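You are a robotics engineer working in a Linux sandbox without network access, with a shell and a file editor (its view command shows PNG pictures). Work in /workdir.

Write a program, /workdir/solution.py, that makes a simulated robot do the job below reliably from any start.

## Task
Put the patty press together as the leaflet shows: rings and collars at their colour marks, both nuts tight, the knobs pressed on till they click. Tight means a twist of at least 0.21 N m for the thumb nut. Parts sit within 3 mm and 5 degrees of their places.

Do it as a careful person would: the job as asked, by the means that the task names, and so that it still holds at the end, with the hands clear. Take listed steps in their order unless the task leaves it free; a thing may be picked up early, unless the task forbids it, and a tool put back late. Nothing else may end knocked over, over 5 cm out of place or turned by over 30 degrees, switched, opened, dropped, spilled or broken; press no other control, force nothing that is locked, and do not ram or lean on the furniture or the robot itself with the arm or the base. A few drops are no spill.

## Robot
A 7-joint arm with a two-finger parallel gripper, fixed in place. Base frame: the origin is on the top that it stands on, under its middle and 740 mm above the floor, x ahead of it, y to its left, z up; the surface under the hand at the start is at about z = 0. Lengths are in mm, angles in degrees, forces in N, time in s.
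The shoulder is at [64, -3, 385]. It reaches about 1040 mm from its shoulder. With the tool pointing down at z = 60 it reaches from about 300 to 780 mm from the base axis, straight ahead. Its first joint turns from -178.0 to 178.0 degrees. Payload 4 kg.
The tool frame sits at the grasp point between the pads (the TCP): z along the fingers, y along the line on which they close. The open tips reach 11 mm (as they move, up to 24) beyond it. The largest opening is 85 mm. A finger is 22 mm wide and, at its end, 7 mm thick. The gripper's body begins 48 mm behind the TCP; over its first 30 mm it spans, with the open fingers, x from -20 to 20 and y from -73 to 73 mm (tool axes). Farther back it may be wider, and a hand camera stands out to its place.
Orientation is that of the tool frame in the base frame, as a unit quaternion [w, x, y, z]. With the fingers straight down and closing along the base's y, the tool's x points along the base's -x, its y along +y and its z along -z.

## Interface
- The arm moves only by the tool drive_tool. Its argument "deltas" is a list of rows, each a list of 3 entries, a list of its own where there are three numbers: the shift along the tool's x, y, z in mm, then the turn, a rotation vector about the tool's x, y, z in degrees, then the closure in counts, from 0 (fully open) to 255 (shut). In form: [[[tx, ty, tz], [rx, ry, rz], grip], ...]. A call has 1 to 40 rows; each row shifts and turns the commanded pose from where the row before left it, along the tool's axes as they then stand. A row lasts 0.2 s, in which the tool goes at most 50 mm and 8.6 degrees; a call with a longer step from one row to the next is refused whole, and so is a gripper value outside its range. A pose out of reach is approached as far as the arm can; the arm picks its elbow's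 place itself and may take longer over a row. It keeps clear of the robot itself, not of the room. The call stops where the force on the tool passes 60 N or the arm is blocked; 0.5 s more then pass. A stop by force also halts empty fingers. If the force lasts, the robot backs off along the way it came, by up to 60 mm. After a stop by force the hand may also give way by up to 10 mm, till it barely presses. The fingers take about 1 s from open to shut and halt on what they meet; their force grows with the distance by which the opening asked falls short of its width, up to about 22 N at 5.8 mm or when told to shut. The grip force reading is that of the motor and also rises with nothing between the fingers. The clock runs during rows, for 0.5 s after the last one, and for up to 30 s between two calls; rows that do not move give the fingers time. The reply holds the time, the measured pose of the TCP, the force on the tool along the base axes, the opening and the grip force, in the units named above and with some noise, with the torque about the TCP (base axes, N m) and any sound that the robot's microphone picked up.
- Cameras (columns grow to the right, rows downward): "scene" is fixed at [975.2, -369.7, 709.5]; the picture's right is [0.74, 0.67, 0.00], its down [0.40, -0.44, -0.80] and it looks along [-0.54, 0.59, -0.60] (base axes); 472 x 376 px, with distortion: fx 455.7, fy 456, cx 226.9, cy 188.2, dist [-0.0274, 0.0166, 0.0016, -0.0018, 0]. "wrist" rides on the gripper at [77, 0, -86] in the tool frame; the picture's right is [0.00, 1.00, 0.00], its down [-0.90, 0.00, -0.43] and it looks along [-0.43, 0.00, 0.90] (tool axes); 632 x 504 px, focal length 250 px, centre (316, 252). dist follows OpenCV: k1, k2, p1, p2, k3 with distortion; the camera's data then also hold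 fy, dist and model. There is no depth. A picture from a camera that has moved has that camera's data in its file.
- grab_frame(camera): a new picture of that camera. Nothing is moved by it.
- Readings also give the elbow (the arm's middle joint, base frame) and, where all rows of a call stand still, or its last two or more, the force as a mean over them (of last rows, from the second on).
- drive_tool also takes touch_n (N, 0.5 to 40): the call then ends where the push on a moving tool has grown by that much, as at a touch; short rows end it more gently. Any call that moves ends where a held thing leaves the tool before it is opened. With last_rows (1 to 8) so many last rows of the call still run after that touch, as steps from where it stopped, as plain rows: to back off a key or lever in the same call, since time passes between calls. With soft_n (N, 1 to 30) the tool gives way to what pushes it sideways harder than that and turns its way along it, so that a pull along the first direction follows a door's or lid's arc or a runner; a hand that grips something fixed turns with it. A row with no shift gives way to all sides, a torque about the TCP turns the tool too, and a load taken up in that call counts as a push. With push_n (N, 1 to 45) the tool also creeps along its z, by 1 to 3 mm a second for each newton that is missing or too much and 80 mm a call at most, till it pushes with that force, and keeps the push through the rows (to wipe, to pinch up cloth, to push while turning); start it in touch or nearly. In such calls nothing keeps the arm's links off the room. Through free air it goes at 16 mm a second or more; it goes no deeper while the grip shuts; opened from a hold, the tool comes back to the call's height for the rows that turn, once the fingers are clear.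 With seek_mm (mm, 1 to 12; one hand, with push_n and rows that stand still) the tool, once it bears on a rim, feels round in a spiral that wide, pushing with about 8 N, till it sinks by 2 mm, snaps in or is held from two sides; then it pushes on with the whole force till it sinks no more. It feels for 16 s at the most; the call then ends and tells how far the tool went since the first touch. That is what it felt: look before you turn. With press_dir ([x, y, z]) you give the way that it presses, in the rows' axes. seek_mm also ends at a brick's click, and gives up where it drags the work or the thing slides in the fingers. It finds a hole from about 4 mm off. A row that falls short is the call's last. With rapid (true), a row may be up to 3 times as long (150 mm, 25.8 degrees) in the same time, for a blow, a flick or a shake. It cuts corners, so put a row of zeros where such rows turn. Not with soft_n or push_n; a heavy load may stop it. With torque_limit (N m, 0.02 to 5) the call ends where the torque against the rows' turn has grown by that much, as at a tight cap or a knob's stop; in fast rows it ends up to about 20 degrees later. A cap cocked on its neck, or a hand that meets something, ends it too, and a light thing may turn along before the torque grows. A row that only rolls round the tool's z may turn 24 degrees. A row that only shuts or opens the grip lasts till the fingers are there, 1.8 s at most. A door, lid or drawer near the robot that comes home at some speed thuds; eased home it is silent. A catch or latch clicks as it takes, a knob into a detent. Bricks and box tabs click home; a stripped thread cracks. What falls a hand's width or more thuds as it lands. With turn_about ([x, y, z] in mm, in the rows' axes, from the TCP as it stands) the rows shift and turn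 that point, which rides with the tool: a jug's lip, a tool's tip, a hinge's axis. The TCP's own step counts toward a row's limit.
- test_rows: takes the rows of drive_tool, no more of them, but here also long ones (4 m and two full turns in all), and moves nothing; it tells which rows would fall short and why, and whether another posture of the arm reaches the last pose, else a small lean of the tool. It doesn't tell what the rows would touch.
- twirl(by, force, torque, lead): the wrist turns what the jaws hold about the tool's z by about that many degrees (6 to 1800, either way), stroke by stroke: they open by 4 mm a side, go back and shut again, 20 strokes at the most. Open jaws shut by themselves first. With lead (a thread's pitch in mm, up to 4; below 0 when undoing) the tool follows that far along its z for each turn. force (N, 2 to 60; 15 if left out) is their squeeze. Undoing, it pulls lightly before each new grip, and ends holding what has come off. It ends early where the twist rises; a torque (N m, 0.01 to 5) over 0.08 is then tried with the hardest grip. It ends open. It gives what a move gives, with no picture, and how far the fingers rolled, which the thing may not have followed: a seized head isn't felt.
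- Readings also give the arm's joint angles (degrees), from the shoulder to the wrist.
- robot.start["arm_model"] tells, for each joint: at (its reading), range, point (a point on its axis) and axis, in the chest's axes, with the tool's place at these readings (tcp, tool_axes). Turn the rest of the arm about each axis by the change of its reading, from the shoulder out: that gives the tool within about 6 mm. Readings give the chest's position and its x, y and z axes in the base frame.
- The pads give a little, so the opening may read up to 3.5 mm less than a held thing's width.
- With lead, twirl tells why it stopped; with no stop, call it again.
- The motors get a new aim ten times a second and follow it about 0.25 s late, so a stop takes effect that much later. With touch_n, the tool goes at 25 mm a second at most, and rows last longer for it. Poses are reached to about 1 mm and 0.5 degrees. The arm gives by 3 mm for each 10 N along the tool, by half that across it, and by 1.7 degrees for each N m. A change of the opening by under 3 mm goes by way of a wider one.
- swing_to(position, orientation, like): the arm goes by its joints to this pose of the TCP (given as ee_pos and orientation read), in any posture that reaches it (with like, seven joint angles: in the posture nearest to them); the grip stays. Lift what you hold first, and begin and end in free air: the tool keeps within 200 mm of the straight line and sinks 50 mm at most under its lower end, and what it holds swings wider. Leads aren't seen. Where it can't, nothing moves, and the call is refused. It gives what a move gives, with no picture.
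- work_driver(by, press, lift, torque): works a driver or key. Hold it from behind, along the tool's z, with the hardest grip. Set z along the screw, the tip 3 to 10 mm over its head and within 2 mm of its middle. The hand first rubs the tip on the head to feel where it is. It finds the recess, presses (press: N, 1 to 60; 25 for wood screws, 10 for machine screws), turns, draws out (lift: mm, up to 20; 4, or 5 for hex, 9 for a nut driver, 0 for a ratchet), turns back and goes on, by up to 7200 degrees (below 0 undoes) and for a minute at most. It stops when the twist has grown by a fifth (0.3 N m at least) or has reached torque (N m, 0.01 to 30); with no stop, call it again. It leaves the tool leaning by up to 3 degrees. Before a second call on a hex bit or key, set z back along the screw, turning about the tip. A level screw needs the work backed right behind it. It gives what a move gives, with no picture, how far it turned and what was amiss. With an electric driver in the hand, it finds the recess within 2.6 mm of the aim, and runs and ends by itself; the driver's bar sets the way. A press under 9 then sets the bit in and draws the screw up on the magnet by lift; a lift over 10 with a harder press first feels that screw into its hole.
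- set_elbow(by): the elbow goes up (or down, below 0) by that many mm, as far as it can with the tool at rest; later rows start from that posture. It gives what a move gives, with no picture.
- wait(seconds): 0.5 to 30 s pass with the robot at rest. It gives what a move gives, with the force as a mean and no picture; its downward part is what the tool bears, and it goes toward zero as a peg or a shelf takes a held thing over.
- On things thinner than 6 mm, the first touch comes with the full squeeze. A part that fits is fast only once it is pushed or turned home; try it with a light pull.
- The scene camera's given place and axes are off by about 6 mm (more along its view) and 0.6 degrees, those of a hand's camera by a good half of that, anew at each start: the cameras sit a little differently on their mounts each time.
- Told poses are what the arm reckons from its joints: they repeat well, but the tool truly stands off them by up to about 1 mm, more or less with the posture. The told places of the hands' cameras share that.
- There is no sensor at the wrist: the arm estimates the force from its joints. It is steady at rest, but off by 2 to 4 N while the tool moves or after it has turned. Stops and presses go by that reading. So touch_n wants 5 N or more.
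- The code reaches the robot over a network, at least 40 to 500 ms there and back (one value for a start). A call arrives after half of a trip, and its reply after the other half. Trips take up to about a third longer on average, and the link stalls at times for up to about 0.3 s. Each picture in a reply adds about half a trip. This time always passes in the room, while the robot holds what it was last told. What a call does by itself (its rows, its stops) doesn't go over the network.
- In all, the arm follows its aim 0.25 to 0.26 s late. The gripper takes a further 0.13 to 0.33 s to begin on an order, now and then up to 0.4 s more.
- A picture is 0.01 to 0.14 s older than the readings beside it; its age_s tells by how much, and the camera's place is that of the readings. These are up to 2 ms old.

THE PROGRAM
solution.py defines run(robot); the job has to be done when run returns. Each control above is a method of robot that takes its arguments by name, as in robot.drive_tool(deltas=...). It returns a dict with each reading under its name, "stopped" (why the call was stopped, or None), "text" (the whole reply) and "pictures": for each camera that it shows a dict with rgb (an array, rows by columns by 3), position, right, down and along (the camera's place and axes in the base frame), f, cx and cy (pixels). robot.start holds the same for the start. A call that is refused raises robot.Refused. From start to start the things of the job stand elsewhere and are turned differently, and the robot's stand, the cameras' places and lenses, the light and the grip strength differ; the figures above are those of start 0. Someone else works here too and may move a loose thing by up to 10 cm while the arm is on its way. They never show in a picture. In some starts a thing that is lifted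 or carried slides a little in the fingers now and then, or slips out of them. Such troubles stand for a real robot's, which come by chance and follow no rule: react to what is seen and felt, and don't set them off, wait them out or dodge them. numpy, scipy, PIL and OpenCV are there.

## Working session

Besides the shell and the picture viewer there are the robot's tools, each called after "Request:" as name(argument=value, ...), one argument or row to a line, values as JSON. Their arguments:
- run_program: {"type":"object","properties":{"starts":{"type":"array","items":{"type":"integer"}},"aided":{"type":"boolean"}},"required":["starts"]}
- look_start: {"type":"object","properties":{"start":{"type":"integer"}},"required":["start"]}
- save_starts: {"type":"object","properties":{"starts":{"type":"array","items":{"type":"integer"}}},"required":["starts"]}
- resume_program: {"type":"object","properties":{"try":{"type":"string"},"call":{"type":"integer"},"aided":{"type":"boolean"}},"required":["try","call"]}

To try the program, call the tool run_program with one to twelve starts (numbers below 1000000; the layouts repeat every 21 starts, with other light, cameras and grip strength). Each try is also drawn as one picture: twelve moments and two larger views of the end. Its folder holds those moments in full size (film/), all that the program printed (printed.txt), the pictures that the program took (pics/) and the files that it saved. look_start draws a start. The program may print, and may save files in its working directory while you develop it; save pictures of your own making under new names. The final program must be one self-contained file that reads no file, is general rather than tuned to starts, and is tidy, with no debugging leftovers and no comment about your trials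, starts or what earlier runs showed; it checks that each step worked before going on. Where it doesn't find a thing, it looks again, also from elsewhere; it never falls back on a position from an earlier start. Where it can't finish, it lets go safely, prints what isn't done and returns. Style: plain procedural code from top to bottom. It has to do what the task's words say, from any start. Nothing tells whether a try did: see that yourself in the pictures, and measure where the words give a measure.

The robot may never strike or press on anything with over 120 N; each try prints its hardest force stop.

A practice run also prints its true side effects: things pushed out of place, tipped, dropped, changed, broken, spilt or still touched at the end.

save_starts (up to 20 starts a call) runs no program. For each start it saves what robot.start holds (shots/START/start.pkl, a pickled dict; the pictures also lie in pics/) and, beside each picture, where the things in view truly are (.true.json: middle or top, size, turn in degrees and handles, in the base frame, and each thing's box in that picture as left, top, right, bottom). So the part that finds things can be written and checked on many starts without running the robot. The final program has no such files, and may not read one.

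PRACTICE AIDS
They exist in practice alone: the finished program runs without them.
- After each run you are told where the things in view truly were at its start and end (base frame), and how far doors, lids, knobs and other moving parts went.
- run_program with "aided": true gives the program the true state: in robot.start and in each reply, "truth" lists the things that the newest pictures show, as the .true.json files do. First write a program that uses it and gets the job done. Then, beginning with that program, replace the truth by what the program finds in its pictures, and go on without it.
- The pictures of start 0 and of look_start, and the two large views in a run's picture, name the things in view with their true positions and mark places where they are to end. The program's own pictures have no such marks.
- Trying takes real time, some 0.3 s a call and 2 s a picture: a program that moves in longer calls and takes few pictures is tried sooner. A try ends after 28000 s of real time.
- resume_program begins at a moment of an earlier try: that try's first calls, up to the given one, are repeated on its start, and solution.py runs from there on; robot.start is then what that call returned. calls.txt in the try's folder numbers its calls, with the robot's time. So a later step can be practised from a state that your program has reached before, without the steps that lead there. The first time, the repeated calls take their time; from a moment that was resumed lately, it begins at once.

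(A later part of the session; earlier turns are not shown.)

```bash
cd /workdir; cat src/8_handling.py
```

```text
# ---------------------------------------------------------------- picking up and putting down

STILL_THERE = 0.3
TOUCH = 8

# The tilts at which a part may be set down on its way to standing upright.
TILTS = (0, 40, 60, 72, 82, 90, 105, 180)


def sight_again(part):
    """Measures a loose part from where the hand is, unless the robot hides it, and forgets it if it is gone.
    Returns whether it still lies as was thought."""
    before = part.pose
    view = without_robot(look()) if over_base(before[0]) else unhidden(look(), before[0], part)
    if share_shown(view, part) < 0.3:
        return True
    pose = fit([view], part.kind, before, [3, 3, 1, 2, 2, 2], (7, 5, 4, 3, 2, 1.5))
    part.views = [view] + part.views[:3]
    pose = right_way_up(part.views, part.kind, settle(part.views, part.kind, None, pose)[1])
    part.pose = fit([view], part.kind, pose, [2, 2, 0, 0, 0, 1])
    part.score = showing(view, part, part.pose)
    if part.kind == "disc" and ("plunger", "steel") in missing() and lacks_grooves(part.views, pose):
        score, pose = pin_down(part.views, "plunger", "steel", pose)
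        if score > STILL_THERE:
            part.kind, part.colour, part.pose = "plunger", "steel", pose
            return False
    if part.score < STILL_THERE or length(middle_of(part.kind, part.pose) - middle_of(part.kind, before)) > 9:
        forget(part)
        return False
    return angle_between(part.pose[1][:, 2], before[1][:, 2]) < 9


def holding():
    return state.held is not None and -4.5 < state.opening - state.held.grip.width < 2.5


def held_pose():
    return compose(state.tool, state.held.pose)


def measure_held(view, guess, freedom):
    """Fits the held part to a view. Returns its support and its pose in the tool's axes."""
    pose = fit([view], state.held.kind, compose(view.tool, guess), freedom, frame=view.tool[1])
    return showing(view, state.held, pose), compose(invert(view.tool), pose)


def follow_held(view):
    """Finds out whether and how the held part has slid in the fingers. Returns whether it shows in them.
    Its distance from the camera is uncertain by a few mm, so within that it is taken to have slid straight down."""
    part, before = state.held, state.held.pose
    score, pose = measure_held(view, before, [1, 0.3, 0, 0, 0, 0.3])
    if score < 0.72 * part.score or length(pose[0] - before[0]) > 0.7:
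        shifts = grid(np.arange(-12, 12, 0.8), [0], np.arange(-12, 20, 0.8))
        guesses, found = [], [(score, pose)]
        for swung in range(-60, 61, 3):
            place, axes = nudged(before, part.grip.pad, np.array([0, 0, 0, 0, swung, 0]))
            scores = match(view, part.kind, part.colour, compose(view.tool, (place, axes)), shifts @ view.tool[1].T)
            guesses.append((scores.max() - abs(swung) / 600 + (swung == 0), (place + shifts[scores.argmax()], axes)))
        for (_, guess), give in product(sorted(guesses, key=lambda entry: -entry[0])[:4], (0, 4)):
            found.append(measure_held(view, guess, [4, 0.3, 4, 0, give, 0.3]))
        doubt = 0.92 if part.kind in ("bridge", "plunger", "sleeve") else 0.82
        score, pose = max(found, key=lambda entry: entry[0] * (doubt if dot(entry[1][1][:, 2], before[1][:, 2]) < 0.99999 else 1))
        ray, vertical = unit(middle_of(part.kind, pose) - state.mount[0]), view.tool[1][2]
        across = ray - vertical * dot(ray, vertical)
        pose = pose[0] + ray * np.clip(dot(before[0] - pose[0], across) / (dot(across, across) + 0.02), -4, 4), pose[1]
        part.score = score
    part.pose = pose
    return score > STILL_THERE


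def note_bump(part):
    """Remembers what the finger tips have met beside a part. It is where the part's views show the most edges."""
    tips = to_world(state.tool, finger_tips(part.grip.width + PLAY))
    spots = np.vstack(tips[:, None] + grid((-2, 2), (-2, 2), [0]))
    views = [hiding(view, [to_world(part.pose, piece) for piece in convex_pieces(part.kind)]) for view in part.views]
    edges = sum(length(sample(view.field, project(view, spots))) * shows(view, spots) for view in views)
    state.bumps.append(spots[edges >= np.quantile(edges, 0.75)])


def pick_up(move):
    """Goes to a loose part, measures it on the way down, grips it and lifts it. Returns whether it is held."""
    part, grip = move.part, move.grip
    part.pose, part.grip = move.pose, grip
    state.tried.append(move.joints)
    if not (travel(move.joints) and sight_again(part)):
        return False
    state.grip = counts_for(grip.width + PLAY)
    place, axes = compose(part.pose, grip.pose)
    back = UP - axes[:, 1] * axes[2, 1]
    over = span_of(part.kind, part.pose)[1] + 10 - to_world((place, axes), hand_points(grip.width, 12.0))[:, 2].min()
    before = place + back * over / back[2] + way_out(middle_of(part.kind, part.pose), axes), axes
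    if not (drive(before, 20) and sight_again(part)):
        return False
    state.visited.append(part.pose[0])
    forget(part)
    goal = compose(part.pose, grip.pose)
    if not drive(goal, 4, touch_n=TOUCH):
        if length(state.tool[0] - goal[0]) > 3:
            note_bump(part)
            return False
        drive(raised(state.aim, 1.5))
    set_opening(0)
    place, axes = invert(grip.pose)
    state.held, part.views = part, []
    part.pose = np.where([True, False, True], to_local(state.tool, part.pose[0]), place), axes
    if not holding():
        return False
    leaning = abs(move.pose[1][2, 2]) < 0.99
    part.score, part.pose = measure_held(look(), part.pose, [2, 0.5, leaning, 0, 4 * leaning, 1])
    return rise() and holding()


def let_go():
    set_opening(state.held.grip.width + PLAY)
    state.held = None


def tool_for(pose):
    """Where the tool has to be for the held part to be at a pose."""
    return compose(pose, invert(state.held.pose))


def is_over(pose):
    """Whether the held part only has to go down, more or less, to come to a pose."""
    place, axes = tool_for(pose)
    return length((place - state.aim[0])[:2]) < 7 and length(turn_vector(axes @ state.aim[1].T)) < 5


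def set_down(targets):
    """Puts the held part on the table at one of these poses. Returns whether it was let go there."""
    for _ in range(2):
        way = best_put(targets)
        if not (way and travel(way[0]) and holding()):
            return False
        follow_held(look())
        if is_over(way[1]):
            break
    if not drive(tool_for(raised(way[1], 15)), 20):
        return False
    drive(tool_for(raised(way[1], -10)), 2, touch_n=6)
    let_go()
    return True


def put_aside():
    """Empties the hand without letting anything fall, and lifts it."""
    rise()
    if not any(holding() and set_down(free_spots(state.held.kind, tilt)) for tilt in TILTS) and holding():
        drive(raised(state.aim, -span_of(state.held.kind, held_pose())[0] - 5), 4, touch_n=6)
    if state.held:
        let_go()
    rise()


def find_again(part, place):
    """Looks round a place for a part that is no longer where it was known to be, and then on top of the press."""
    wanted = part.kind, part.colour
    if wanted in missing():
        set_opening(70)
        search([wanted], look_twice(), place, patience=8)
    if wanted in missing() and part.kind in SHAPES:
        views = []
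        for _ in range(4):
            travel(best_lookout(to_world(state.base, grid(STATIONS, [0], [0])), 15, [view.tool for view in views]))
            views.append(without_robot(look()))
        pick_out_perched(views, *wanted)


# ---------------------------------------------------------------- putting parts on the base

def follow_base(view):
    """Measures the base anew in a view. Returns whether it shows there."""
    others = bodies()[1:] + ([(state.held.kind, held_pose())] if state.held else [])
    bare = hiding(without_robot(view), [to_world(pose, piece) for kind, pose in others for piece in convex_pieces(kind)])
    pose = fit([bare], "base", state.base, [2, 2, 0, 0, 0, 0.5], (5, 3, 2, 1.5))
    if support([bare], "base", None, pose) < 0.36:
        score, pose, marks = base_in(view)
        if score < 0.3 or marks != state.marks:
            return False
    state.base = pose
    return True


def find_base_again():
    """Looks for the base from other places. Returns the view in which it shows."""
    looked_from = [state.tool]
    for _ in range(8):
        travel(best_lookout([state.base[0]], 60, looked_from))
        looked_from.append(state.tool)
        view = look()
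        if follow_base(view):
            return view
    raise RuntimeError("the base is no longer to be seen")


def fitted_at(kind, x):
    return next((part for part in state.fitted if part.kind == kind and abs(part.pose[0][0] - x) < 20), None)


def seat_of(kind, x):
    """Where a part belongs, in the base's axes. It is centred on the part that guides it."""
    guide = fitted_at(dict(ring="disc", plunger="ring", knob="collar").get(kind), x)
    return np.r_[guide.pose[0][:2] if guide else [x, 0], HEIGHTS[kind][1]], LEVEL


def seats(kind, x):
    return spun(kind, compose(state.base, seat_of(kind, x)))


def carry_over(x):
    """Carries the held part to above its place. Returns its pose there in the base's axes, or None."""
    for attempt in range(4):
        way = best_put(seats(state.held.kind, x))
        if not (way and travel(way[0]) and holding()):
            return None
        seat, view = compose(invert(state.base), way[1]), look()
        if not follow_held(view):
            return None
        if not follow_base(view) and attempt < 2:
            find_base_again()
        if is_over(compose(state.base, seat)):
            return seat
        rise()
    return None


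def lower_until_touch(level):
    """Lowers the held part until it bears on something. Returns the height of its foot."""
    drive(raised(state.aim, level - held_pose()[0][2] - 10), 2.2, touch_n=TOUCH)
    return held_pose()[0][2]


def insert(x):
    """Carries the held part to its place and lowers it home. Returns whether it got there.
    A nut or knob that will not go on is taken to be upside down."""
    entry, home = HEIGHTS[state.held.kind]
    seat = carry_over(x)
    if not (seat and drive(tool_for(raised(compose(state.base, seat), entry + 9 - home)), 20)):
        return False
    for attempt in range(3):
        view = look()
        follow_base(view)
        if not (holding() and follow_held(view) and drive(tool_for(raised(compose(state.base, seat), entry + 5 - home)), 10)):
            return False
        state.heard = ""
        height = lower_until_touch(home)
        if height > home + 3.5 and holding() and "snap" not in state.heard:
            press(12, seek_mm=3 + attempt)
            drive(raised(state.aim, 3))
            height = lower_until_touch(home)
        if holding() and (home - 6 < height < home + 3.5 or "snap" in state.heard):
            return True
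        drive(raised(state.aim, max(entry - height, 0) + 9), 6)
    if state.held.kind in ("nut", "knob"):
        state.held.pose = flipped(state.held.kind, state.held.pose)
    return False


def press(force, **options):
    """Pushes straight down with a force."""
    note(state.robot.drive_tool(deltas=[[[0, 0, 0], [0, 0, 0], state.grip]] * 8, push_n=force,
                                press_dir=(-UP @ state.aim[1]).tolist(), **options))
    state.aim = state.tool[0], state.aim[1]


def find_fitted(view, part):
    """Where a view shows a fitted part, in the base's axes; None if it is not at its place."""
    before = compose(state.base, part.pose)
    pose = fit([view], part.kind, before, [1.5, 1.5, 0, 0, 0, 0])
    part.score = showing(view, part, pose)
    return compose(invert(state.base), pose) if part.score > 0.4 and length(pose[0] - before[0]) < 4.5 else None


def check_fitted(part):
    """Looks whether a part sits at its place on the base, and if so measures it."""
    view = look()
    follow_base(view)
    pose = find_fitted(view, part)
    part.pose = pose or part.pose
    return pose is not None


def sits(part, expected):
    """Whether a part sits at its place on the base. Where a view tells the unexpected, more are taken."""
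    looked_from = []
    while check_fitted(part) != expected:
        looked_from.append(state.tool)
        if len(looked_from) == (4 if expected else 2):
            return not expected
        travel(best_lookout([to_world(state.base, part.pose[0])], 10, looked_from))
    return expected


def undisturbed():
    """Whether the fitted parts that nothing holds down yet still sit at their places. The others are forgotten."""
    doubtful = [part for part in state.fitted if part.kind != "disc" or not fitted_at("ring", part.pose[0][0])]
    doubtful, looked_from = [] if fitted_at("bridge", 0) else doubtful, []
    while doubtful and len(looked_from) < 5:
        travel(best_lookout([to_world(state.base, part.pose[0]) for part in doubtful], 10, looked_from))
        looked_from.append(state.tool)
        view = look()
        if not follow_base(view):
            view = find_base_again()
        doubtful = [part for part in doubtful if not find_fitted(view, part)]
    for part in doubtful:
        forget(part)
    return not doubtful


def loose_parts(kind, colour):
    return [part for part in state.loose if (part.kind, part.colour) == (kind, colour)]


def next_move(parts, targets):
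    """How to get one of these parts to a target pose. One that cannot go there as it lies is first set down
    at a free spot, as nearly upright as can be."""
    kind = parts[0].kind
    move = best_move(parts, targets, 35 if kind == "bridge" else 25)
    bound = move.cost - 25 if move else np.inf
    for tilt in TILTS:
        if bound > 25 + tilt:
            other = best_move(parts, free_spots(kind, tilt), bound=min(bound - tilt, OUT_OF_THE_QUESTION))
            if other:
                move, bound = other, other.cost + tilt
    return move


def make_room(part):
    """A move that takes a part's nearest neighbour away, or None."""
    near = [other for other in state.loose if other is not part and length(other.pose[0] - part.pose[0]) < 150]
    near.sort(key=lambda other: length(other.pose[0] - part.pose[0]))
    return next(filter(None, (best_move([other], free_spots(other.kind, 0)) for other in near)), None)


def put_in(kind, colour, x):
    """Fetches a part, puts it at its place and makes sure that it sits there. One that lies on the base goes first.
    Returns the part, or None where an earlier step has to be done again first."""
    move, state.tried, state.bumps = True, [], []
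    for _ in range(20):
        if not loose_parts(kind, colour):
            search([(kind, colour)], look_twice())
        parts = loose_parts(kind, colour)
        parts = [part for part in parts if over_base(to_world(part.pose, surface(kind)))] or parts
        if not parts:
            raise RuntimeError(f"no {colour} {kind} was found")
        targets = seats(kind, x)
        move = next_move(parts, targets) or not move and make_room(parts[0])
        if not move:
            state.bumps = []
            travel(best_lookout([parts[0].pose[0]], 25, [state.tool]))
            forget(parts[0])
            find_again(parts[0], parts[0].pose[0])
            continue
        home = pick_up(move) and move.targets is targets and insert(x)
        if home:
            let_go()
        elif holding() and move.targets is not targets:
            set_down(move.targets)
        put_aside()
        place = state.tool[0]
        if home or over_base(place) and (kind, colour) in missing():
            part = SimpleNamespace(kind=kind, colour=colour, pose=seat_of(kind, x))
            state.fitted.append(part)
            if sits(part, home):
                return part
            forget(part)
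        find_again(move.part, place)
        if not undisturbed():
            return None
    raise RuntimeError(f"the {colour} {kind} could not be put at its place")


# ---------------------------------------------------------------- nuts and knobs

PITCH, NUT_HOME = 1.25, 82


def roll(angle, advance, opening):
    """Sets the fingers, then turns the hand about its own axis while it advances along it."""
    state.grip, count = counts_for(opening), int(abs(angle) / 24) + 1
    rows = [[[0, 0, 0], [0, 0, 0], state.grip]] + [[[0, 0, advance / count], [0, 0, angle / count], state.grip]] * count
    stopped = note(state.robot.drive_tool(deltas=rows))["stopped"]
    state.aim = state.tool if stopped else compose(state.aim, (UP * advance, turn(UP * angle)))
    return not stopped


def come_over(part, grip, wrist_angle):
    """Takes the hand to above a fitted part and measures that. Returns the tool's pose for the grip, or None."""
    poses = spun(part.kind, compose(state.base, part.pose))
    cost, joints = reaching(height_maps(part), part.kind, poses, grip)
    k = (cost + np.abs(joints[:, 6] - wrist_angle) / 10).argmin()
    if cost[k] < OUT_OF_THE_QUESTION and travel(joints[k]) and check_fitted(part):
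        return compose((to_world(state.base, part.pose[0]), poses[1][k]), grip.pose)
    return None


def screw_down(nut, goal):
    """Runs a nut down with a light grip in long strokes, then pulls it tight. Returns whether the torque was reached."""
    to_go = (nut.pose[0][2] - NUT_HOME) / PITCH * 360
    state.grip = counts_for(39)
    drive(raised(goal, 16), 20)
    drive(goal, 4, touch_n=TOUCH)
    while roll(-min(300, (150 - state.joints[6]) / 0.76), 0, 39) and to_go > 20:
        stroke = np.clip((88 - state.joints[0]) / 0.22, 60, min(to_go, 300))
        roll(stroke, stroke / 360 * PITCH, 26)
        to_go -= stroke
    for torque, most in ((0.3, 540), (0.26, 120), (0.235, 120)):
        stopped = note(state.robot.twirl(by=most, force=60, torque=torque, lead=PITCH))["stopped"]
        state.aim, state.grip = state.tool, counts_for(state.opening)
        tight = "rose to the torque" in (stopped or "")
        if tight:
            break
    rise()
    nut.pose = np.r_[nut.pose[0][:2], NUT_HOME + to_go / 360 * PITCH * (not tight)], LEVEL
    return tight


def tighten(nut):
    """Screws a nut down until it is tight. One that is no longer on its post is forgotten."""
    for _ in range(5):
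        goal = come_over(nut, grips("nut")[0], -20)
        tight = goal and screw_down(nut, goal)
        if not sits(nut, True):
            forget(nut)
            return
        if tight:
            return
    raise RuntimeError("a nut could not be tightened")


def press_home(knob):
    """Presses on a knob with the shut fingers, unless it has clicked already."""
    on_top = SimpleNamespace(width=0, pose=(UP * (height_of("knob") + tip_depth(0) + 12), pointing_down(0)))
    for force in (25, 35, 45):
        goal = "snap" not in state.heard and come_over(knob, on_top, state.joints[6])
        if goal:
            set_opening(0)
            drive(goal, 20)
            drive(raised(goal, -16), 2.2, touch_n=TOUCH)
            press(force)
            rise()
            set_opening(50)
    if "snap" not in state.heard:
        raise RuntimeError("a knob has not clicked")
```

```bash
cd /workdir; cat src/6_parts.py
```

```text
# ---------------------------------------------------------------- finding the parts

SEARCH_REACH = dict(ring=22, plunger=22, disc=22, sleeve=24, nut=16, knob=16, collar=16)
CONVINCING = 0.48


def unhidden(view, near=None, without=None):
    """The view without the robot, the base's marks and posts, and the other known parts."""
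    return hiding(without_robot(view), [to_world(pose, piece) for kind, pose in bodies(without)
                                        if near is None or kind not in SHAPES or length(pose[0] - near) < 150
                                        for piece in convex_pieces(kind)])


@lru_cache(None)
def convex_pieces(kind):
    if kind == "base":
        return ([grid((x - 25, x + 25), (MARK_Y - 8, MARK_Y + 8), [BASE_SIZE[2]]) for x in STATIONS]
                + [grid((x - 4, x + 4), (-4, 4), (BASE_SIZE[2], POST_TOP)) for x in POSTS])
    if kind == "bridge":
        return [grid((-1, 1), (-1, 1), (0, 1)) * BRIDGE_SIZE]
    wall = SHAPES[kind]["wall"]
    return [np.vstack([circle(r, h, 6)[:, :3] for r, h in piece])
            for piece in ((wall[:2], wall[2:]) if kind == "plunger" else (wall,))]


def best_views(views, place, without=None, most=5):
    """A few near views in which a place shows, from directions as different as can be."""
    views = [view for view in views if shows(view, place) and length(camera_of(view)[0] - place) < 650]
    chosen = []
    while views and len(chosen) < most:
        rays = np.array([camera_of(view)[0] - place for view in views])
        apart = [angle_between(unit(rays), unit(camera_of(view)[0] - place)) for view in chosen]
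        merit = (10 + np.min(apart + [np.full(len(rays), 30)], 0)) / length(rays) ** 2
        view = unhidden(views.pop(merit.argmax()), place, without)
        if shows(view, place + circle(8, 0, 6)[:, :3]).mean() > 0.4:
            chosen.append(view)
    return chosen


def resting(kind, axes, middle, level):
    """The pose of a part with these axes that has its middle over a place and rests on a level."""
    place = middle - axes[:, 2] * height_of(kind) / 2
    return np.r_[place[:2], level - (np.vstack(convex_pieces(kind)) @ axes[2]).min()], axes


@lru_cache(None)
def attitudes(kind, leaning):
    """The ways for a part to be turned: standing and lying, and leaning too if asked for."""
    spacing = dict(plunger=9, sleeve=12, collar=30).get(kind, 22.5)
    tilts = [0, LYING_TILT[kind]] + [180] * (kind in ("disc", "nut", "knob"))
    if leaning:
        tilts += [9, 18, 95, 111] if kind == "plunger" else list(np.arange(spacing, max(tilts) - 5, spacing))
    return [turn(UP * heading) @ turn([0, tilt, 0]) for tilt in sorted(set(tilts))
            for heading in np.linspace(0, 360, 1 + int(360 / spacing * np.sin(np.radians(tilt))), endpoint=False)
            if heading < 180 or tilt != 90 or kind not in SYMMETRIC]


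def spots_below(view, level):
    """A square of places 4 mm apart under the camera, and which of them are near enough to judge."""
    eye = camera_of(view)[0]
    steps = np.arange(-450, 450, 4)
    spots = grid(eye[0] + steps, eye[1] + steps, [level]).reshape(len(steps), -1, 3)
    return spots, length(spots - eye) < 560


def likely_spots(view, kind, colour):
    """Places where the view shows the part's colour and edges that run all ways, best first."""
    spots, near = spots_below(view, 15)
    pixels = project(view, spots)
    field = view.field * STEP * view.clear[..., None]
    layers = cv2.GaussianBlur(np.dstack([field, length(field), tinted(view, colour)]), (0, 0), 1.5)
    size = (int(max(radius_of(kind), 14) / 4) * 2 + 3,) * 2
    layers = cv2.GaussianBlur(cv2.blur(sample(layers, pixels) * near[..., None], size), (0, 0), 1.5)
    score = (layers[..., 2] - length(layers[..., :2])) * np.minimum(1, layers[..., 3] / 0.25) ** 2
    score *= 1 - 0.75 * sample(furniture_in(view), pixels)
    found = []
    while score.max() > 0.025 and len(found) < 70:
        i, j = np.unravel_index(score.argmax(), score.shape)
        found.append(spots[i, j])
        cv2.circle(score, (int(j), int(i)), SEARCH_REACH[kind] // 3, 0, -1)
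    return found


def guess_bridge(view, half_width):
    """The best match for a long black bar in a view, as score and pose."""
    spots, near = spots_below(view, 27)
    black = (sample(tinted(view, "black"), project(view, spots)) * near).astype(np.float32)
    offsets = grid(*[np.arange(-160, 161, 4)] * 2, [0]).reshape(81, 81, 3)
    found = []
    for heading in range(0, 180, 3):
        x, y, _ = np.moveaxis(np.abs(offsets @ turn(UP * heading)) - [BRIDGE_SIZE[0], half_width, 0], -1, 0)
        bar, flanks = (x < 0) & (y < 0), (np.maximum(x, y) > 5) & (np.maximum(x, y) < 18)
        scores = cv2.filter2D(black, -1, bar / bar.sum() - flanks / flanks.sum(), borderType=cv2.BORDER_CONSTANT)
        found.append((scores.max(), (spots.reshape(-1, 3)[scores.argmax()] - 7 * UP, turn(UP * heading))))
    return best_of(found)


def furniture_in(view):
    """The pixels on clutter that is too large to be a part."""
    taken = np.zeros((MAP_CELLS, MAP_CELLS), np.uint8)
    taken[cells_of(state.clutter)] = 1
    _, labels, stats, _ = cv2.connectedComponentsWithStats(cv2.dilate(taken, np.ones((4, 4))))
    labels = labels[cells_of(state.clutter)]
    tall = np.bincount(labels, state.clutter[:, 2] > 50, len(stats)) > 50
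    x, y = project(view, state.clutter[(tall & (stats[:, 2:4].max(1) * CELL > 100))[labels]]).astype(int).T
    mask = np.zeros(view.clear.shape, np.uint8)
    mask[np.clip(y, 0, mask.shape[0] - 1), np.clip(x, 0, mask.shape[1] - 1)] = 1
    return cv2.erode(cv2.dilate(mask, np.ones((35, 35))), np.ones((21, 21)))


def guess_at(view, kind, colour, spot, turns, level):
    """The best match near a spot among these ways for the part to rest on a level, as score and pose."""
    eye = camera_of(view)[0]
    pace = 1.7 * max(eye[2] - spot[2], 100) / view.focal
    shifts = grid(*[np.arange(-SEARCH_REACH[kind], SEARCH_REACH[kind], pace)] * 2, [0])
    found = []
    for axes in turns:
        pose = resting(kind, axes, spot, level)
        heart = to_world(pose, UP * 8) if kind == "plunger" else middle_of(kind, pose)
        pose = pose[0] + on_level(view, project(view, spot), heart[2]) - heart, axes
        scores = match(view, kind, colour, pose, shifts)
        found.append((scores.max(), (pose[0] + shifts[scores.argmax()], axes)))
    return best_of(found)


def span_of(kind, pose):
    """The heights of a part's lowest and highest point."""
    heights = to_world(pose, np.vstack(convex_pieces(kind)))[:, 2]
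    return heights.min(), heights.max()


def flipped(kind, pose):
    return compose(pose, (UP * height_of(kind), turn([180, 0, 0])))


def settle(views, kind, colour, guess):
    """Fits a loose part, and stands it flat on table, board or base where the views allow that.
    Returns support and pose."""
    free = fit(views, kind, guess, [4, 4, 4] + ([2, 2, 4] if kind == "bridge" else [12, 12, 12]), (4, 3, 3, 2, 1.5))
    flats = []
    for pose in (guess, free):
        vertical = UP * np.sign(pose[1][2, 2])
        tilt = angle_between(pose[1][:, 2], vertical)
        if tilt < (np.degrees(BOARD_TOP * 0.42 / radius_of(kind)) if kind in SHAPES else 1.5):
            middle, axes = middle_of(kind, pose), turn_onto(pose[1][:, 2], vertical) @ pose[1]
            low = max(middle[2] - height_of(kind) / 2, levels_at(middle)[0])
            levels = [z for z in levels_at(middle) if abs(z - low) < 5.5]
            flats += [fit(views, kind, resting(kind, axes, middle, z), [4, 4, 0 if levels else 4, 0, 0, 4], (3, 2, 1.5))
                      for z in levels or [low]]
    score = support(views, kind, colour, free)
    flat = best_of([(support(views, kind, colour, flat), flat) for flat in flats] + [(0.0, free)])
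    return flat if flat[0] > (0.8 if tilt < 7 else 0.9) * score else (score, free)


def over_base(points):
    """Whether any of the points is over the base."""
    return (np.abs(to_local(state.base, points)) < BASE_SIZE)[..., :2].all(-1).any()


def levels_at(place):
    """The heights at which a part may rest at a place, lowest first."""
    if not over_base(place):
        return [0, BOARD_TOP]
    x, y, _ = to_local(state.base, place)
    below = [part.kind for part in state.fitted if part.kind in ("disc", "ring", "bridge")
             and np.hypot((x - part.pose[0][0]) * (part.kind in SHAPES), y) < radius_of(part.kind) + 12]
    return [BASE_SIZE[2]] + sorted({HEIGHTS[kind][1] + height_of(kind) for kind in below})


def standing_of(kind, score, pose):
    """Support weighed by how usual it is for a part to be turned like that."""
    tilt = angle_between(pose[1][:, 2], UP)
    tilt = min(tilt, 180 - tilt) if kind in SYMMETRIC else tilt
    usual = np.interp(tilt, (0, 0.1, 6, 9, 110, 130, 179.9, 180), (1, 0.83, 0.83, 0.93, 0.93, 0.8, 0.8, 0.88))
    lowest = min(to_world(pose, np.vstack(convex_pieces(kind))), key=lambda point: point[2])
    return score * usual * (levels_at(lowest)[0] - 5 < lowest[2] < levels_at(middle_of(kind, pose))[-1] + 18)


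def pin_down(views, kind, colour, guess):
    """Searches round a guessed pose for the one that all views bear out best. Returns support and pose."""
    middle = middle_of(kind, guess)
    near = np.arange(-9, 9.1, 1.5)
    if kind == "bridge":
        heading = heading_of(guess[1][:, 0])
        levels, shifts = (4, 17), grid(np.arange(-30, 31, 2), 1.3 * near, (-3.5, 3.5)) @ turn(UP * heading).T
        rounds = [[turn(UP * (heading + change)) for change in range(-3, 4)] + [guess[1]],
                  [turn(UP * (heading + change)) @ turn([0, pitch, 0]) @ turn([side, 0, 0]) for change in range(-4, 5, 2)
                   for pitch in (0, -4, 4, -9, 9, -15, 15, -22, 22) for side in (0, -25, 25, 90)]]
    else:
        levels, shifts = [0], grid(near, near, list({0, 4, BOARD_TOP, *levels_at(middle)}))
        rounds = [[LEVEL, guess[1]], attitudes(kind, True)]
    best = 0.0, guess
    for turns in rounds:
        found = []
        for axes, level in product(turns, levels):
            pose = resting(kind, axes, middle + (kind == "plunger") * 34 * (axes - guess[1])[:, 2], level)
            scores = sum(match(view, kind, colour, pose, shifts) for view in views[:3])
            found.append((scores.max(), (pose[0] + shifts[scores.argmax()], axes)))
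        found = [settle(views, kind, colour, pose) for _, pose in sorted(found, key=lambda entry: -entry[0])[:6]]
        best = max(found + [best], key=lambda entry: standing_of(kind, *entry))
        if best[0] < 0.27 and (kind in SHAPES or not state.first_views) or best[0] > 0.6 and best[1][1][2, 2] > 0.999999:
            break
    return best


def missing():
    """Kind and colour of the parts whose places are not all known."""
    known = [(part.kind, part.colour) for part in state.loose + state.fitted]
    return [(kind, colour) for kind, colour, number in PARTS if known.count((kind, colour)) < number]


def right_way_up(views, kind, pose):
    """The pose, or the same upside down where the views favour that. A disc has a hole in its foot."""
    other = flipped(kind, pose)
    if kind in ("nut", "knob"):
        score, other = settle(views, kind, None, other)
        return other if score > 1.12 * support(views, kind, None, pose) else pose
    votes = 0.0
    for view in views if kind == "disc" else ():
        facing = dot(unit(camera_of(view)[0] - pose[0]), pose[1][:, 2])
        hole, face = (to_world(other if facing > 0 else pose, circle(r, 0, 2)[:, :3]) for r in (2.5, 9))
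        if abs(facing) > 0.3 and shows(view, face).all():
            inner, outer = (sample(view.smooth, project(view, points)).mean() for points in (hole, face))
            votes += facing * np.clip(inner / outer - 0.83, -0.1, 0.1)
    return other if votes < 0 else pose


def lacks_grooves(views, pose):
    """Whether near views show the top of what seems a disc, but no grooves in it."""
    rows = np.vstack([circle(r, 10.5, 1.5) for r in np.arange(8, 19, 0.5)])
    points, tangents = to_world(pose, rows[:, :3]), rows[:, 3:] @ pose[1].T
    scores = []
    for view in views:
        if length(camera_of(view)[0] - pose[0]) < 290 and shows(view, points).mean() > 0.7:
            pixels, normals = outline_pixels(view, points, tangents)
            scores.append(dot(sample(view.field, pixels), doubled(normals)).mean())
    return max(scores, default=1) < 0.05


def recognise(views, kind, colour, guess):
    """What is at a guessed pose, be it the guessed kind or its lookalike: kind, colour, support and pose."""
    score, pose = pin_down(views, kind, colour, guess)
    for plain, marked in LOOKALIKES.items():
        if kind == marked and score < CONVINCING and (plain, COLOURS[plain]) in missing():
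            other = pin_down(views, plain, COLOURS[plain], guess)
            if other[0] > max(score, 0.4):
                kind, colour, (score, pose) = plain, COLOURS[plain], other
        if kind == plain and score > 0.4:
            other = pin_down(views, marked, COLOURS[marked], pose)
            if other[0] > (max(0.4, 0.68 * score) if (plain, colour) in missing() else 0.28):
                return marked, COLOURS[marked], max(other[0], (3 * score + other[0]) / 4), other[1]
    return kind, colour, score, pose


def is_new(kind, score, pose):
    """Whether the first views of the table show no such thing at this pose."""
    earlier = best_views(state.first_views, middle_of(kind, pose))
    return bool(earlier) and support(earlier, kind, None, pose) < 0.55 * score


def identify(views, kind, colour, guess):
    """Takes a guess up among the loose parts if the views bear it out. Less will do where it has newly appeared."""
    views = best_views(views, to_world(guess, UP * 8))
    if len(views) < 2 or length(middle_of(kind, guess)[:2] - SHOULDER[:2]) > 900:
        return
    kind, colour, score, pose = recognise(views, kind, colour, guess)
    if score > CONVINCING - 0.1 and (kind, colour) in missing():
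        on_furniture = np.mean([sample(furniture_in(view), project(view, to_world(pose, UP * 8))) for view in views])
        doubt = 0.15 * on_furniture ** 2 + (0.04 if len(views) < 3 else -0.1 * is_new(kind, score, pose))
        if standing_of(kind, score, pose) > CONVINCING + doubt:
            pose = right_way_up(views, kind, pose)
            state.loose.append(SimpleNamespace(kind=kind, colour=colour, pose=pose, views=views, score=score))
            drop_parts_from_clutter()


def pick_out(views, fresh, depth):
    """Looks for the missing parts in the fresh views. Only at the depth likeliest spots
    of each view are they also tried lying."""
    for kind, colour in missing():
        guesses = []
        for view in map(unhidden, fresh):
            if kind == "bridge":
                guesses += [guess_bridge(view, half_width) for half_width in (16, 8)[:1 + (depth > 4)]]
                continue
            for rank, spot in enumerate(likely_spots(view, kind, colour)):
                turns = attitudes(kind, False) if rank < depth else [LEVEL]
                guesses.append(guess_at(view, kind, colour, spot, turns, max(levels_at(spot)[0], BOARD_TOP / 2)))
        tried = [np.full(3, np.inf)]
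        for score, guess in sorted(guesses, key=lambda entry: -entry[0]):
            place = middle_of(kind, guess)
            if score > 0.24 and len(tried) < 8 + 2 * depth and (kind, colour) in missing() and length(tried - place).min() > 5:
                tried.append(place)
                identify(views, kind, colour, guess)


def pick_out_perched(views, kind, colour):
    """Looks for a round part that has come to rest on top of the fitted ones."""
    taken = [middle_of(*body) for body in bodies() if body[0] == kind or COLOURS.get(body[0]) == colour == "black"]
    guesses = []
    for spot in to_world(state.base, grid(np.arange(-125, 126, 25), (-25, 0, 25), [50])):
        view = max(views, key=lambda view: shows(view, spot) / length(camera_of(view)[0] - spot))
        guesses += [guess_at(view, kind, colour, np.r_[spot[:2], level + 8], attitudes(kind, True), level)
                    for level in levels_at(spot)]
    guesses = [pose for _, pose in sorted(guesses, key=lambda entry: -entry[0]) if is_apart(kind, pose, taken)]
    found = [pin_down(views, kind, colour, guess) for guess in guesses[:6]]
    score, pose = best_of([entry for entry in found if is_apart(kind, entry[1], taken)] + [(0.0, None)])
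    if score > CONVINCING - 0.06:
        pose = right_way_up(views, kind, pose)
        state.loose.append(SimpleNamespace(kind=kind, colour=colour, pose=pose, views=views, score=score))


def is_apart(kind, pose, places):
    return all(length(place - middle_of(kind, pose)) > 14 for place in places)


def forget(part):
    state.loose = [other for other in state.loose if other is not part]
    state.fitted = [other for other in state.fitted if other is not part]


def recalibrate(views):
    """Betters the camera's calibration with the parts that stand upright."""
    parts = [part for part in state.loose if part.kind in SHAPES and part.pose[1][2, 2] > 0.999999]
    things = [("base", state.base, [3, 3, 0, 0, 0, 1])] + [(part.kind, part.pose, [3, 3, 0, 0, 0, 0]) for part in parts]
    state.base, *poses = calibrate(views, things)
    for part, pose in zip(parts, poses):
        part.pose = pose


def showing(view, part, pose):
    """Support for a known part. From near, gloss and shade can hide that it is black or pale,
    and the holes of a fitted bridge are filled."""
    colour = part.colour if part.colour in MARK_COLOURS else None
    return support([view], part.kind, colour, pose, part is fitted_at("bridge", 0))


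def share_shown(view, part):
    return shows(view, model(part.kind, part.pose, camera_of(view)[0])[0]).mean()


def forget_the_moved(view):
    """Forgets the loose parts whose places a view shows well, but not the parts."""
    for part in state.loose:
        if length(part.pose[0] - camera_of(view)[0]) < 400 and share_shown(view, part) > 0.8:
            bare = unhidden(view, part.pose[0], part)
            if share_shown(bare, part) > 0.8 and showing(bare, part, fit([bare], part.kind, part.pose, [2] * 3 + [0] * 3)) < 0.3:
                forget(part)


def search(wanted, views, near=None, patience=16):
    """Looks from one place after another until none of the wanted kinds and colours is missing.
    What has been found is measured again with the later views, and struck off if they belie it."""
    known = {id(part): part for part in state.loose}
    forget_the_moved(views[-1])
    pick_out(views, views[::2], 3 if near is None else 20)
    for count in range(1, patience + 2):
        if not set(wanted) & set(missing()) or count % 4 == 1:
            for part in [part for part in state.loose if id(part) not in known]:
                forget(part)
                identify(views, part.kind, part.colour, part.pose)
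            pick_out(views, views[-8::2] if count > 4 else [], 8 * count)
        if not set(wanted) & set(missing()) or count > patience:
            return
        close = near is not None and count < 6
        centres = [near] if close else [pose[0] for _, pose in bodies()] + state.visited
        travel(best_lookout(centres, 25 + 15 * count if close else 100, [view.tool for view in views[::2]]))
        views += look_twice()
        if state.first_views:
            forget_the_moved(views[-1])
        else:
            recalibrate(views[::2])
        pick_out(views, views[-1:], 20 if close else 4)
```

```bash
cd /workdir; cat dev/debug.py; cat dev/drop.py; cat lg.sh; ls runs | tail -12; ./lg.sh 024_start108 566 573 220 | head -30
```

```text
# ======== DEV ONLY ========
import pickle as _pk, time as _time, resource as _rs, faulthandler as _fh
np.set_printoptions(precision=1, suppress=True, linewidth=200)
cv2.setNumThreads(1)
_D = dict(n=0, t=0, calls=0, truth={})
_log = open('log.txt', 'w', buffering=1)
_fh.enable(_log); _RSS = lambda: _rs.getrusage(0).ru_maxrss // 1024
def _L(*a): print(f"{_D['t']:.0f}/{_D['calls']}", *a, file=_log)
class _Robot:
    def __init__(s, r): s.r = r; s.start = r.start; s.Refused = r.Refused
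    def __getattr__(s, name):
        def call(**kw):
            try: r = getattr(s.r, name)(**kw)
            except s.Refused as e: _L('  REFUSED', name, e, kw if name != 'drive_tool' else ''); raise
            _D['calls'] += 1; _D['last'] = r; _D['t'] = r.get('time_s', _D['t'])
            for t in r.get('truth') or []: _D['truth'][(t['name'], tuple(t['centre']))] = t
            if name == 'swing_to':
                _L('  swing', np.array(r['ee_pos']).round(), np.round(r['joint angles']).astype(int), 'dq', int(np.abs(np.array(kw['like']) - r['joint angles']).max()), r['stopped'] or '', r.get('heard') or '', 'w', r['gripper_width'])
            elif name != 'grab_frame':
                _L('  ' + name[:5], np.array(r['ee_pos']), 'F', np.array(r['force']), 'w', r['gripper_width'], 'j', np.round(r['joint angles'])[[0, 6]], (r['stopped'] or '')[:70], r.get('heard') or '', r.get('fingers rolled') or '')
            return r
        return call
_look = look
def look():
    v = _look(); p = dict(_D['last']['pictures']['wrist']); p['rgb'] = cv2.imencode('.png', p['rgb'])[1]
    v.n = _D['n']; _D['n'] += 1
    _pk.dump(dict(picture=p, tool=v.tool, opening=state.opening, truth=_D['last'].get('truth'), mount=state.mount), open(f'v{v.n:03d}.pkl', 'wb'))
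    _L('  look', f'rss{_RSS()}', v.n)
    return v
_begin = begin
def begin(robot): _begin(_Robot(robot))
def _dump(name):
    strip = lambda p: p and SimpleNamespace(**{k: ([v.n for v in x] if k == 'views' else x) for k, x in vars(p).items()})
    d = {k: x for k, x in vars(state).items() if k not in ('robot',)}; d['first_views'] = [v.n for v in state.first_views]
    d['loose'] = [strip(p) for p in state.loose]; d['fitted'] = [strip(p) for p in state.fitted]; d['held'] = strip(state.held)
    d['board_votes'] = np.packbits(state.board_votes > 0); d['truth'] = _D['truth']; d['calls'] = _D['calls']
    _pk.dump(d, open(name + '.st', 'wb'))
def _wrap(name, pre=None, post=None):
    f = globals()[name]
    def g(*a, **k):
        x = pre(*a, **k) if pre else None
        r = f(*a, **k)
        if post: post(r, x, *a)
        return r
    globals()[name] = g
_tilt = lambda pose: round(float(angle_between(pose[1][:, 2], UP)), 1)
_P = lambda p: f'{p.kind} {p.pose[0]} t{_tilt(p.pose)} s{p.score:.2f}'
_E = []
def _ev(s): _E.append(f"{s}@{_D['calls']}"); _L('!!', s)
def _put(kind, colour, x): _L('== PUT', kind, colour, x, f'cpu {_time.process_time():.0f}'); _dump(f"c{_D['calls']}")
_wrap('put_in', _put)
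_wrap('tighten', lambda p: (_L('== TIGHTEN'), _dump(f"c{_D['calls']}")))
_wrap('pick_up', lambda m: _L('pick', _P(m.part), f'cost {m.cost:.0f} lean', m.grip.lean, 'w', m.grip.width, 'to', m.targets[0][0], _tilt((0, m.targets[1][0]))), lambda r, x, m: r or _ev('pickfail ' + m.part.kind))
_wrap('sight_again', lambda p: p.pose, lambda r, x, p: _L('sight', r, _P(p), 'd', p.pose[0] - x[0]))
_wrap('follow_held', lambda v: (state.held.pose, state.held.score), lambda r, x, v: (_L('held', r, _P(state.held), f'was {x[1]:.2f} d', state.held.pose[0] - x[0][0]), length(state.held.pose[0] - x[0][0]) > 1 and _ev(f'slid {state.held.kind} {state.held.pose[0] - x[0][0]}')))
_wrap('follow_base', lambda v: state.base, lambda r, x, v: (_L('base', r, 'd', state.base[0][:2] - x[0][:2], f'{turn_vector(state.base[1] @ x[1].T)[2]:.2f}'), r or _ev('nobase')))
_wrap('check_fitted', None, lambda r, x, p, *a: (_L('fitted', r, _P(p)), r or _ev('notfitted ' + p.kind)))
_wrap('insert', lambda x: _D['calls'], lambda r, x, *a: (r or _ev('insertfail'), r and _D['calls'] - x > 12 and _ev(f"retry {state.held.kind} {_D['calls'] - x}"), _L('foot', held_pose()[0], _tilt(held_pose()))))
_wrap('search', lambda *a, **k: _D['n'], lambda r, x, *a: (_L('searched', missing(), *map(_P, state.loose[-2:])), _ev(f"search{_D['n'] - x}{[k for k, _ in missing()] or ''}")))
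_wrap('press_home', lambda k: 'snap' in state.heard or _ev('nosnap'))
_wrap('next_move', None, lambda r, x, *a: r or _ev('nomove'))
_wrap('set_down', None, lambda r, x, *a: _ev(f'setdown {r}'))
_wrap('undisturbed', lambda: _D['n'], lambda r, x: (_L('undisturbed', r, _D['n'] - x), (not r or _D['n'] - x > 2) and _ev(f"disturbed {not r} {_D['n'] - x}")))
_wrap('note_bump', lambda p: _ev('bump'))
_wrap('travel', None, lambda r, x, *a: r or _ev('travelfail'))
def _end(*a):
    look(); _dump('end'); print(len(state.fitted), 'fitted; cpu', round(_time.process_time()), 'rss', _RSS(), '|', '; '.join(_E)[:900])
_wrap('run', None, _end)

# ======== DEV ONLY: drops some parts on purpose, to practise recovery ========
_rng = None; _dropped = set(); _co = carry_over
def carry_over(x):
    global _rng
    _rng = _rng or np.random.default_rng(int(abs(state.mount[0]).sum() * 1e4))
    kind = state.held.kind; key = (kind, x); first = key not in _dropped; _dropped.add(key)
    way = first and _rng.random() < _PDROP.get(kind, .15) and best_put(seats(kind, x))
    if way:
        path = [present_posture()] + list(route(height_maps(), way[0], 0))
        q = np.vstack([np.linspace(a, b, 30) for a, b in zip(path, path[1:])]); k = int(_rng.uniform(.05, .8) * len(q))
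        P = arm_at(q)[2]; pts = to_world((P[0][k], P[1][k]), load_points(12.))
        if stand_gap(pts).min() > 50 and pts[:, 2].min() > 125 and travel(q[k]):
            d = unit((P[0][k + 5] - P[0][k]) * [1, 1, 0]) @ state.tool[1] * 20; g = counts_for(GRIPS[kind][0] + 14); z = [0, 0, 0]
            r = [0, _rng.uniform(-4, 4) * (.2 if kind == 'bridge' else 1), 0]
            note(state.robot.drive_tool(deltas=[[d.tolist(), r, g]] * 3 + [[z, z, g]] * 2 + [[(-d).tolist(), [-a for a in r], g]] * 3 + [[z, z, 255]]))
            state.aim = state.tool; _ev('DROP ' + kind); travel(way[0]); return None
    return _co(x)
_PDROP = dict(bridge=.4, nut=.25, knob=.2, plunger=.4, sleeve=.25)
#!/bin/bash
# lg.sh run from to  (calls)
awk -F'[/ ]' -v a=$2 -v b=$3 '$2>=a && $2<=b' /workdir/runs/$1/log.txt | grep -v ' look ' | sed -E 's/ +/ /g; s/\[ /[/g; s/ \]/]/g; s/\. / /g; s/\.\]/]/g' | cut -c1-${4:-170}
023_start117
023_start121
023_start130
023_start131
024_start108
024_start112
024_start113
024_start116
024_start120
024_start122
024_start123
024_start125
1027/566 sight True collar [500.4 246 5.4] t28.5 s0.67 d [-0.2 -0.1 0.3]
1030/567 drive [485.9 245.7 30.4] F [-0.7 -0.2 -1.6] w 34.5 j [28 18] 
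1031/568 drive [485.9 246.5 30.3] F [-0.3 0.4 -0.9] w 21.6 j [28 18] 
1034/570 drive [487.4 244.9 174.3] F [-0.8 -0.3 -0.5] w 21.6 j [32 54] 
1034/570 REFUSED swing_to it found no way there; nothing moved {'position': [403.16033243387994, 355.2153959959745, 174.21721778217943], 'orientation': [0.0029788338429145578, 0.7064969576955714, 0.7077036235783798, -0.0
1034/570 REFUSED swing_to it found no way there; nothing moved {'position': [474.668149831282, 355.6918213064363, 167.19719258151525], 'orientation': [-0.18166267493021387, 0.9326234299277054, 0.25902379132846176, 0.1735
1034/570 REFUSED swing_to it found no way there; nothing moved {'position': [500.8772873369701, 401.96584480926674, 275.32628103153525], 'orientation': [-0.07982010110163794, 0.8261871815935785, 0.45844295961128406, 0.31
1034/570 REFUSED swing_to it found no way there; nothing moved {'position': [400.5239404055782, 261.8505929313698, 172.65134970718952], 'orientation': [-0.0799386964682253, 0.9696868857097656, 0.20253118677867338, 0.1108
1034/570 REFUSED swing_to it found no way there; nothing moved {'position': [504.93965226151676, 386.6458738446655, 239.45816600167075], 'orientation': [-0.18566901563572139, 0.9053601136179382, 0.2885838317155992, 0.250
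1034/570 REFUSED swing_to it found no way there; nothing moved {'position': [459.98548290258674, 433.8775723660542, 191.11563176055506], 'orientation': [-0.1607894097018084, 0.8857370711501272, 0.3747765847104728, 0.2217
1034/570 REFUSED swing_to it found no way there; nothing moved {'position': [617.6617336819625, 389.0816393417571, 294.6237197480291], 'orientation': [-0.135369024775678, 0.8887636486366853, 0.257355387174666, 0.35431992
1034/570 REFUSED swing_to it found no way there; nothing moved {'position': [578.498485295617, 248.83446550084244, 179.94234198539033], 'orientation': [-0.09398647034534742, 0.9592660245955156, 0.12379024461325766, 0.235
1034/570 REFUSED swing_to it found no way there; nothing moved {'position': [442.07455522909305, 424.1880866183458, 193.98401884434952], 'orientation': [-0.1808618191593504, 0.918670343518983, 0.2910118031263406, 0.19658
1034/570 REFUSED swing_to it found no way there; nothing moved {'position': [440.99735544731936, 449.86545383501766, 198.67597942070256], 'orientation': [-0.18095583391114897, 0.8766765111855515, 0.39633139359018904, 0.2
1034/570 REFUSED swing_to it found no way there; nothing moved {'position': [513.3313599005671, 480.4805491450543, 329.18628717887145], 'orientation': [-0.057716335121632635, 0.6742915230584373, 0.6274715720599217, 0.385
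1034/570 REFUSED swing_to it found no way there; nothing moved {'position': [648.4479739056803, 413.10805138358296, 297.11761079168593], 'orientation': [-0.07287080879356186, 0.8461364019883908, 0.3596917461210297, 0.386
1034/570 REFUSED swing_to it found no way there; nothing moved {'position': [637.6595427778076, 329.7201263073156, 191.4787020899808], 'orientation': [-0.11449147116871683, 0.9259680358570817, 0.2041651473794318, 0.29629
1034/570 REFUSED swing_to it found no way there; nothing moved {'position': [492.54424648781674, 413.498145158205, 201.36927872967425], 'orientation': [-0.1476287795046796, 0.8968147118855848, 0.3410637086449321, 0.24000
1034/570 REFUSED swing_to it found no way there; nothing moved {'position': [476.5437343557035, 433.45140817221545, 204.23212880322257], 'orientation': [-0.15899933053982268, 0.8917273261832428, 0.35122363362418113, 0.23
1034/570 REFUSED swing_to it found no way there; nothing moved {'position': [439.52023978528086, 458.96636128710537, 197.32228929029785], 'orientation': [-0.18052387806872344, 0.8947084767313667, 0.3342734980941701, 0.23
1034/570 REFUSED swing_to it found no way there; nothing moved {'position': [449.43259919126, 456.774159919107, 207.93061694620303], 'orientation': [-0.16469214323265557, 0.8591802769196277, 0.4216270661582588, 0.2385715
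1034/570 REFUSED swing_to it found no way there; nothing moved {'position': [458.95227160235436, 407.27625546261794, 222.02594440811902], 'orientation': [-0.10607086744028639, 0.7975193353504488, 0.5326010168513706, 0.26
1034/570 REFUSED swing_to it found no way there; nothing moved {'position': [470.74750106889934, 443.25846888175965, 187.72617209647365], 'orientation': [-0.14760219551141138, 0.834946188691956, 0.4760223700392207, 0.233
1034/570 REFUSED swing_to it found no way there; nothing moved {'position': [399.67123961604364, 446.32884301918216, 218.6305223410949], 'orientation': [-0.1835108271764097, 0.8842043895697304, 0.37486997358418694, 0.209
1034/570 REFUSED swing_to it found no way there; nothing moved {'position': [546.6961461736857, 469.86028961523925, 394.30155512612816], 'orientation': [-0.39299561401129623, 0.873007117340601, -0.1985537100938613, 0.209
1034/570 REFUSED swing_to it found no way there; nothing moved {'position': [356.4553436572605, 442.941501420128, 169.74834174372808], 'orientation': [-0.1865176375744608, 0.764621044159384, 0.604033548465937, 0.12533675
1034/570 REFUSED swing_to it found no way there; nothing moved {'position': [496.0833493748812, 420.7932519563412, 178.41119555135015], 'orientation': [-0.16687918885510603, 0.9260614533101676, 0.26151020289409316, 0.214
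1034/570 REFUSED swing_to it found no way there; nothing moved {'position': [402.40891507116146, 461.89591902800635, 202.65376983072753], 'orientation': [-0.23822055210849613, 0.9478820284272714, 0.1487567235753624, 0.15
1034/570 !! travelfail
1034/570 !! insertfail
```

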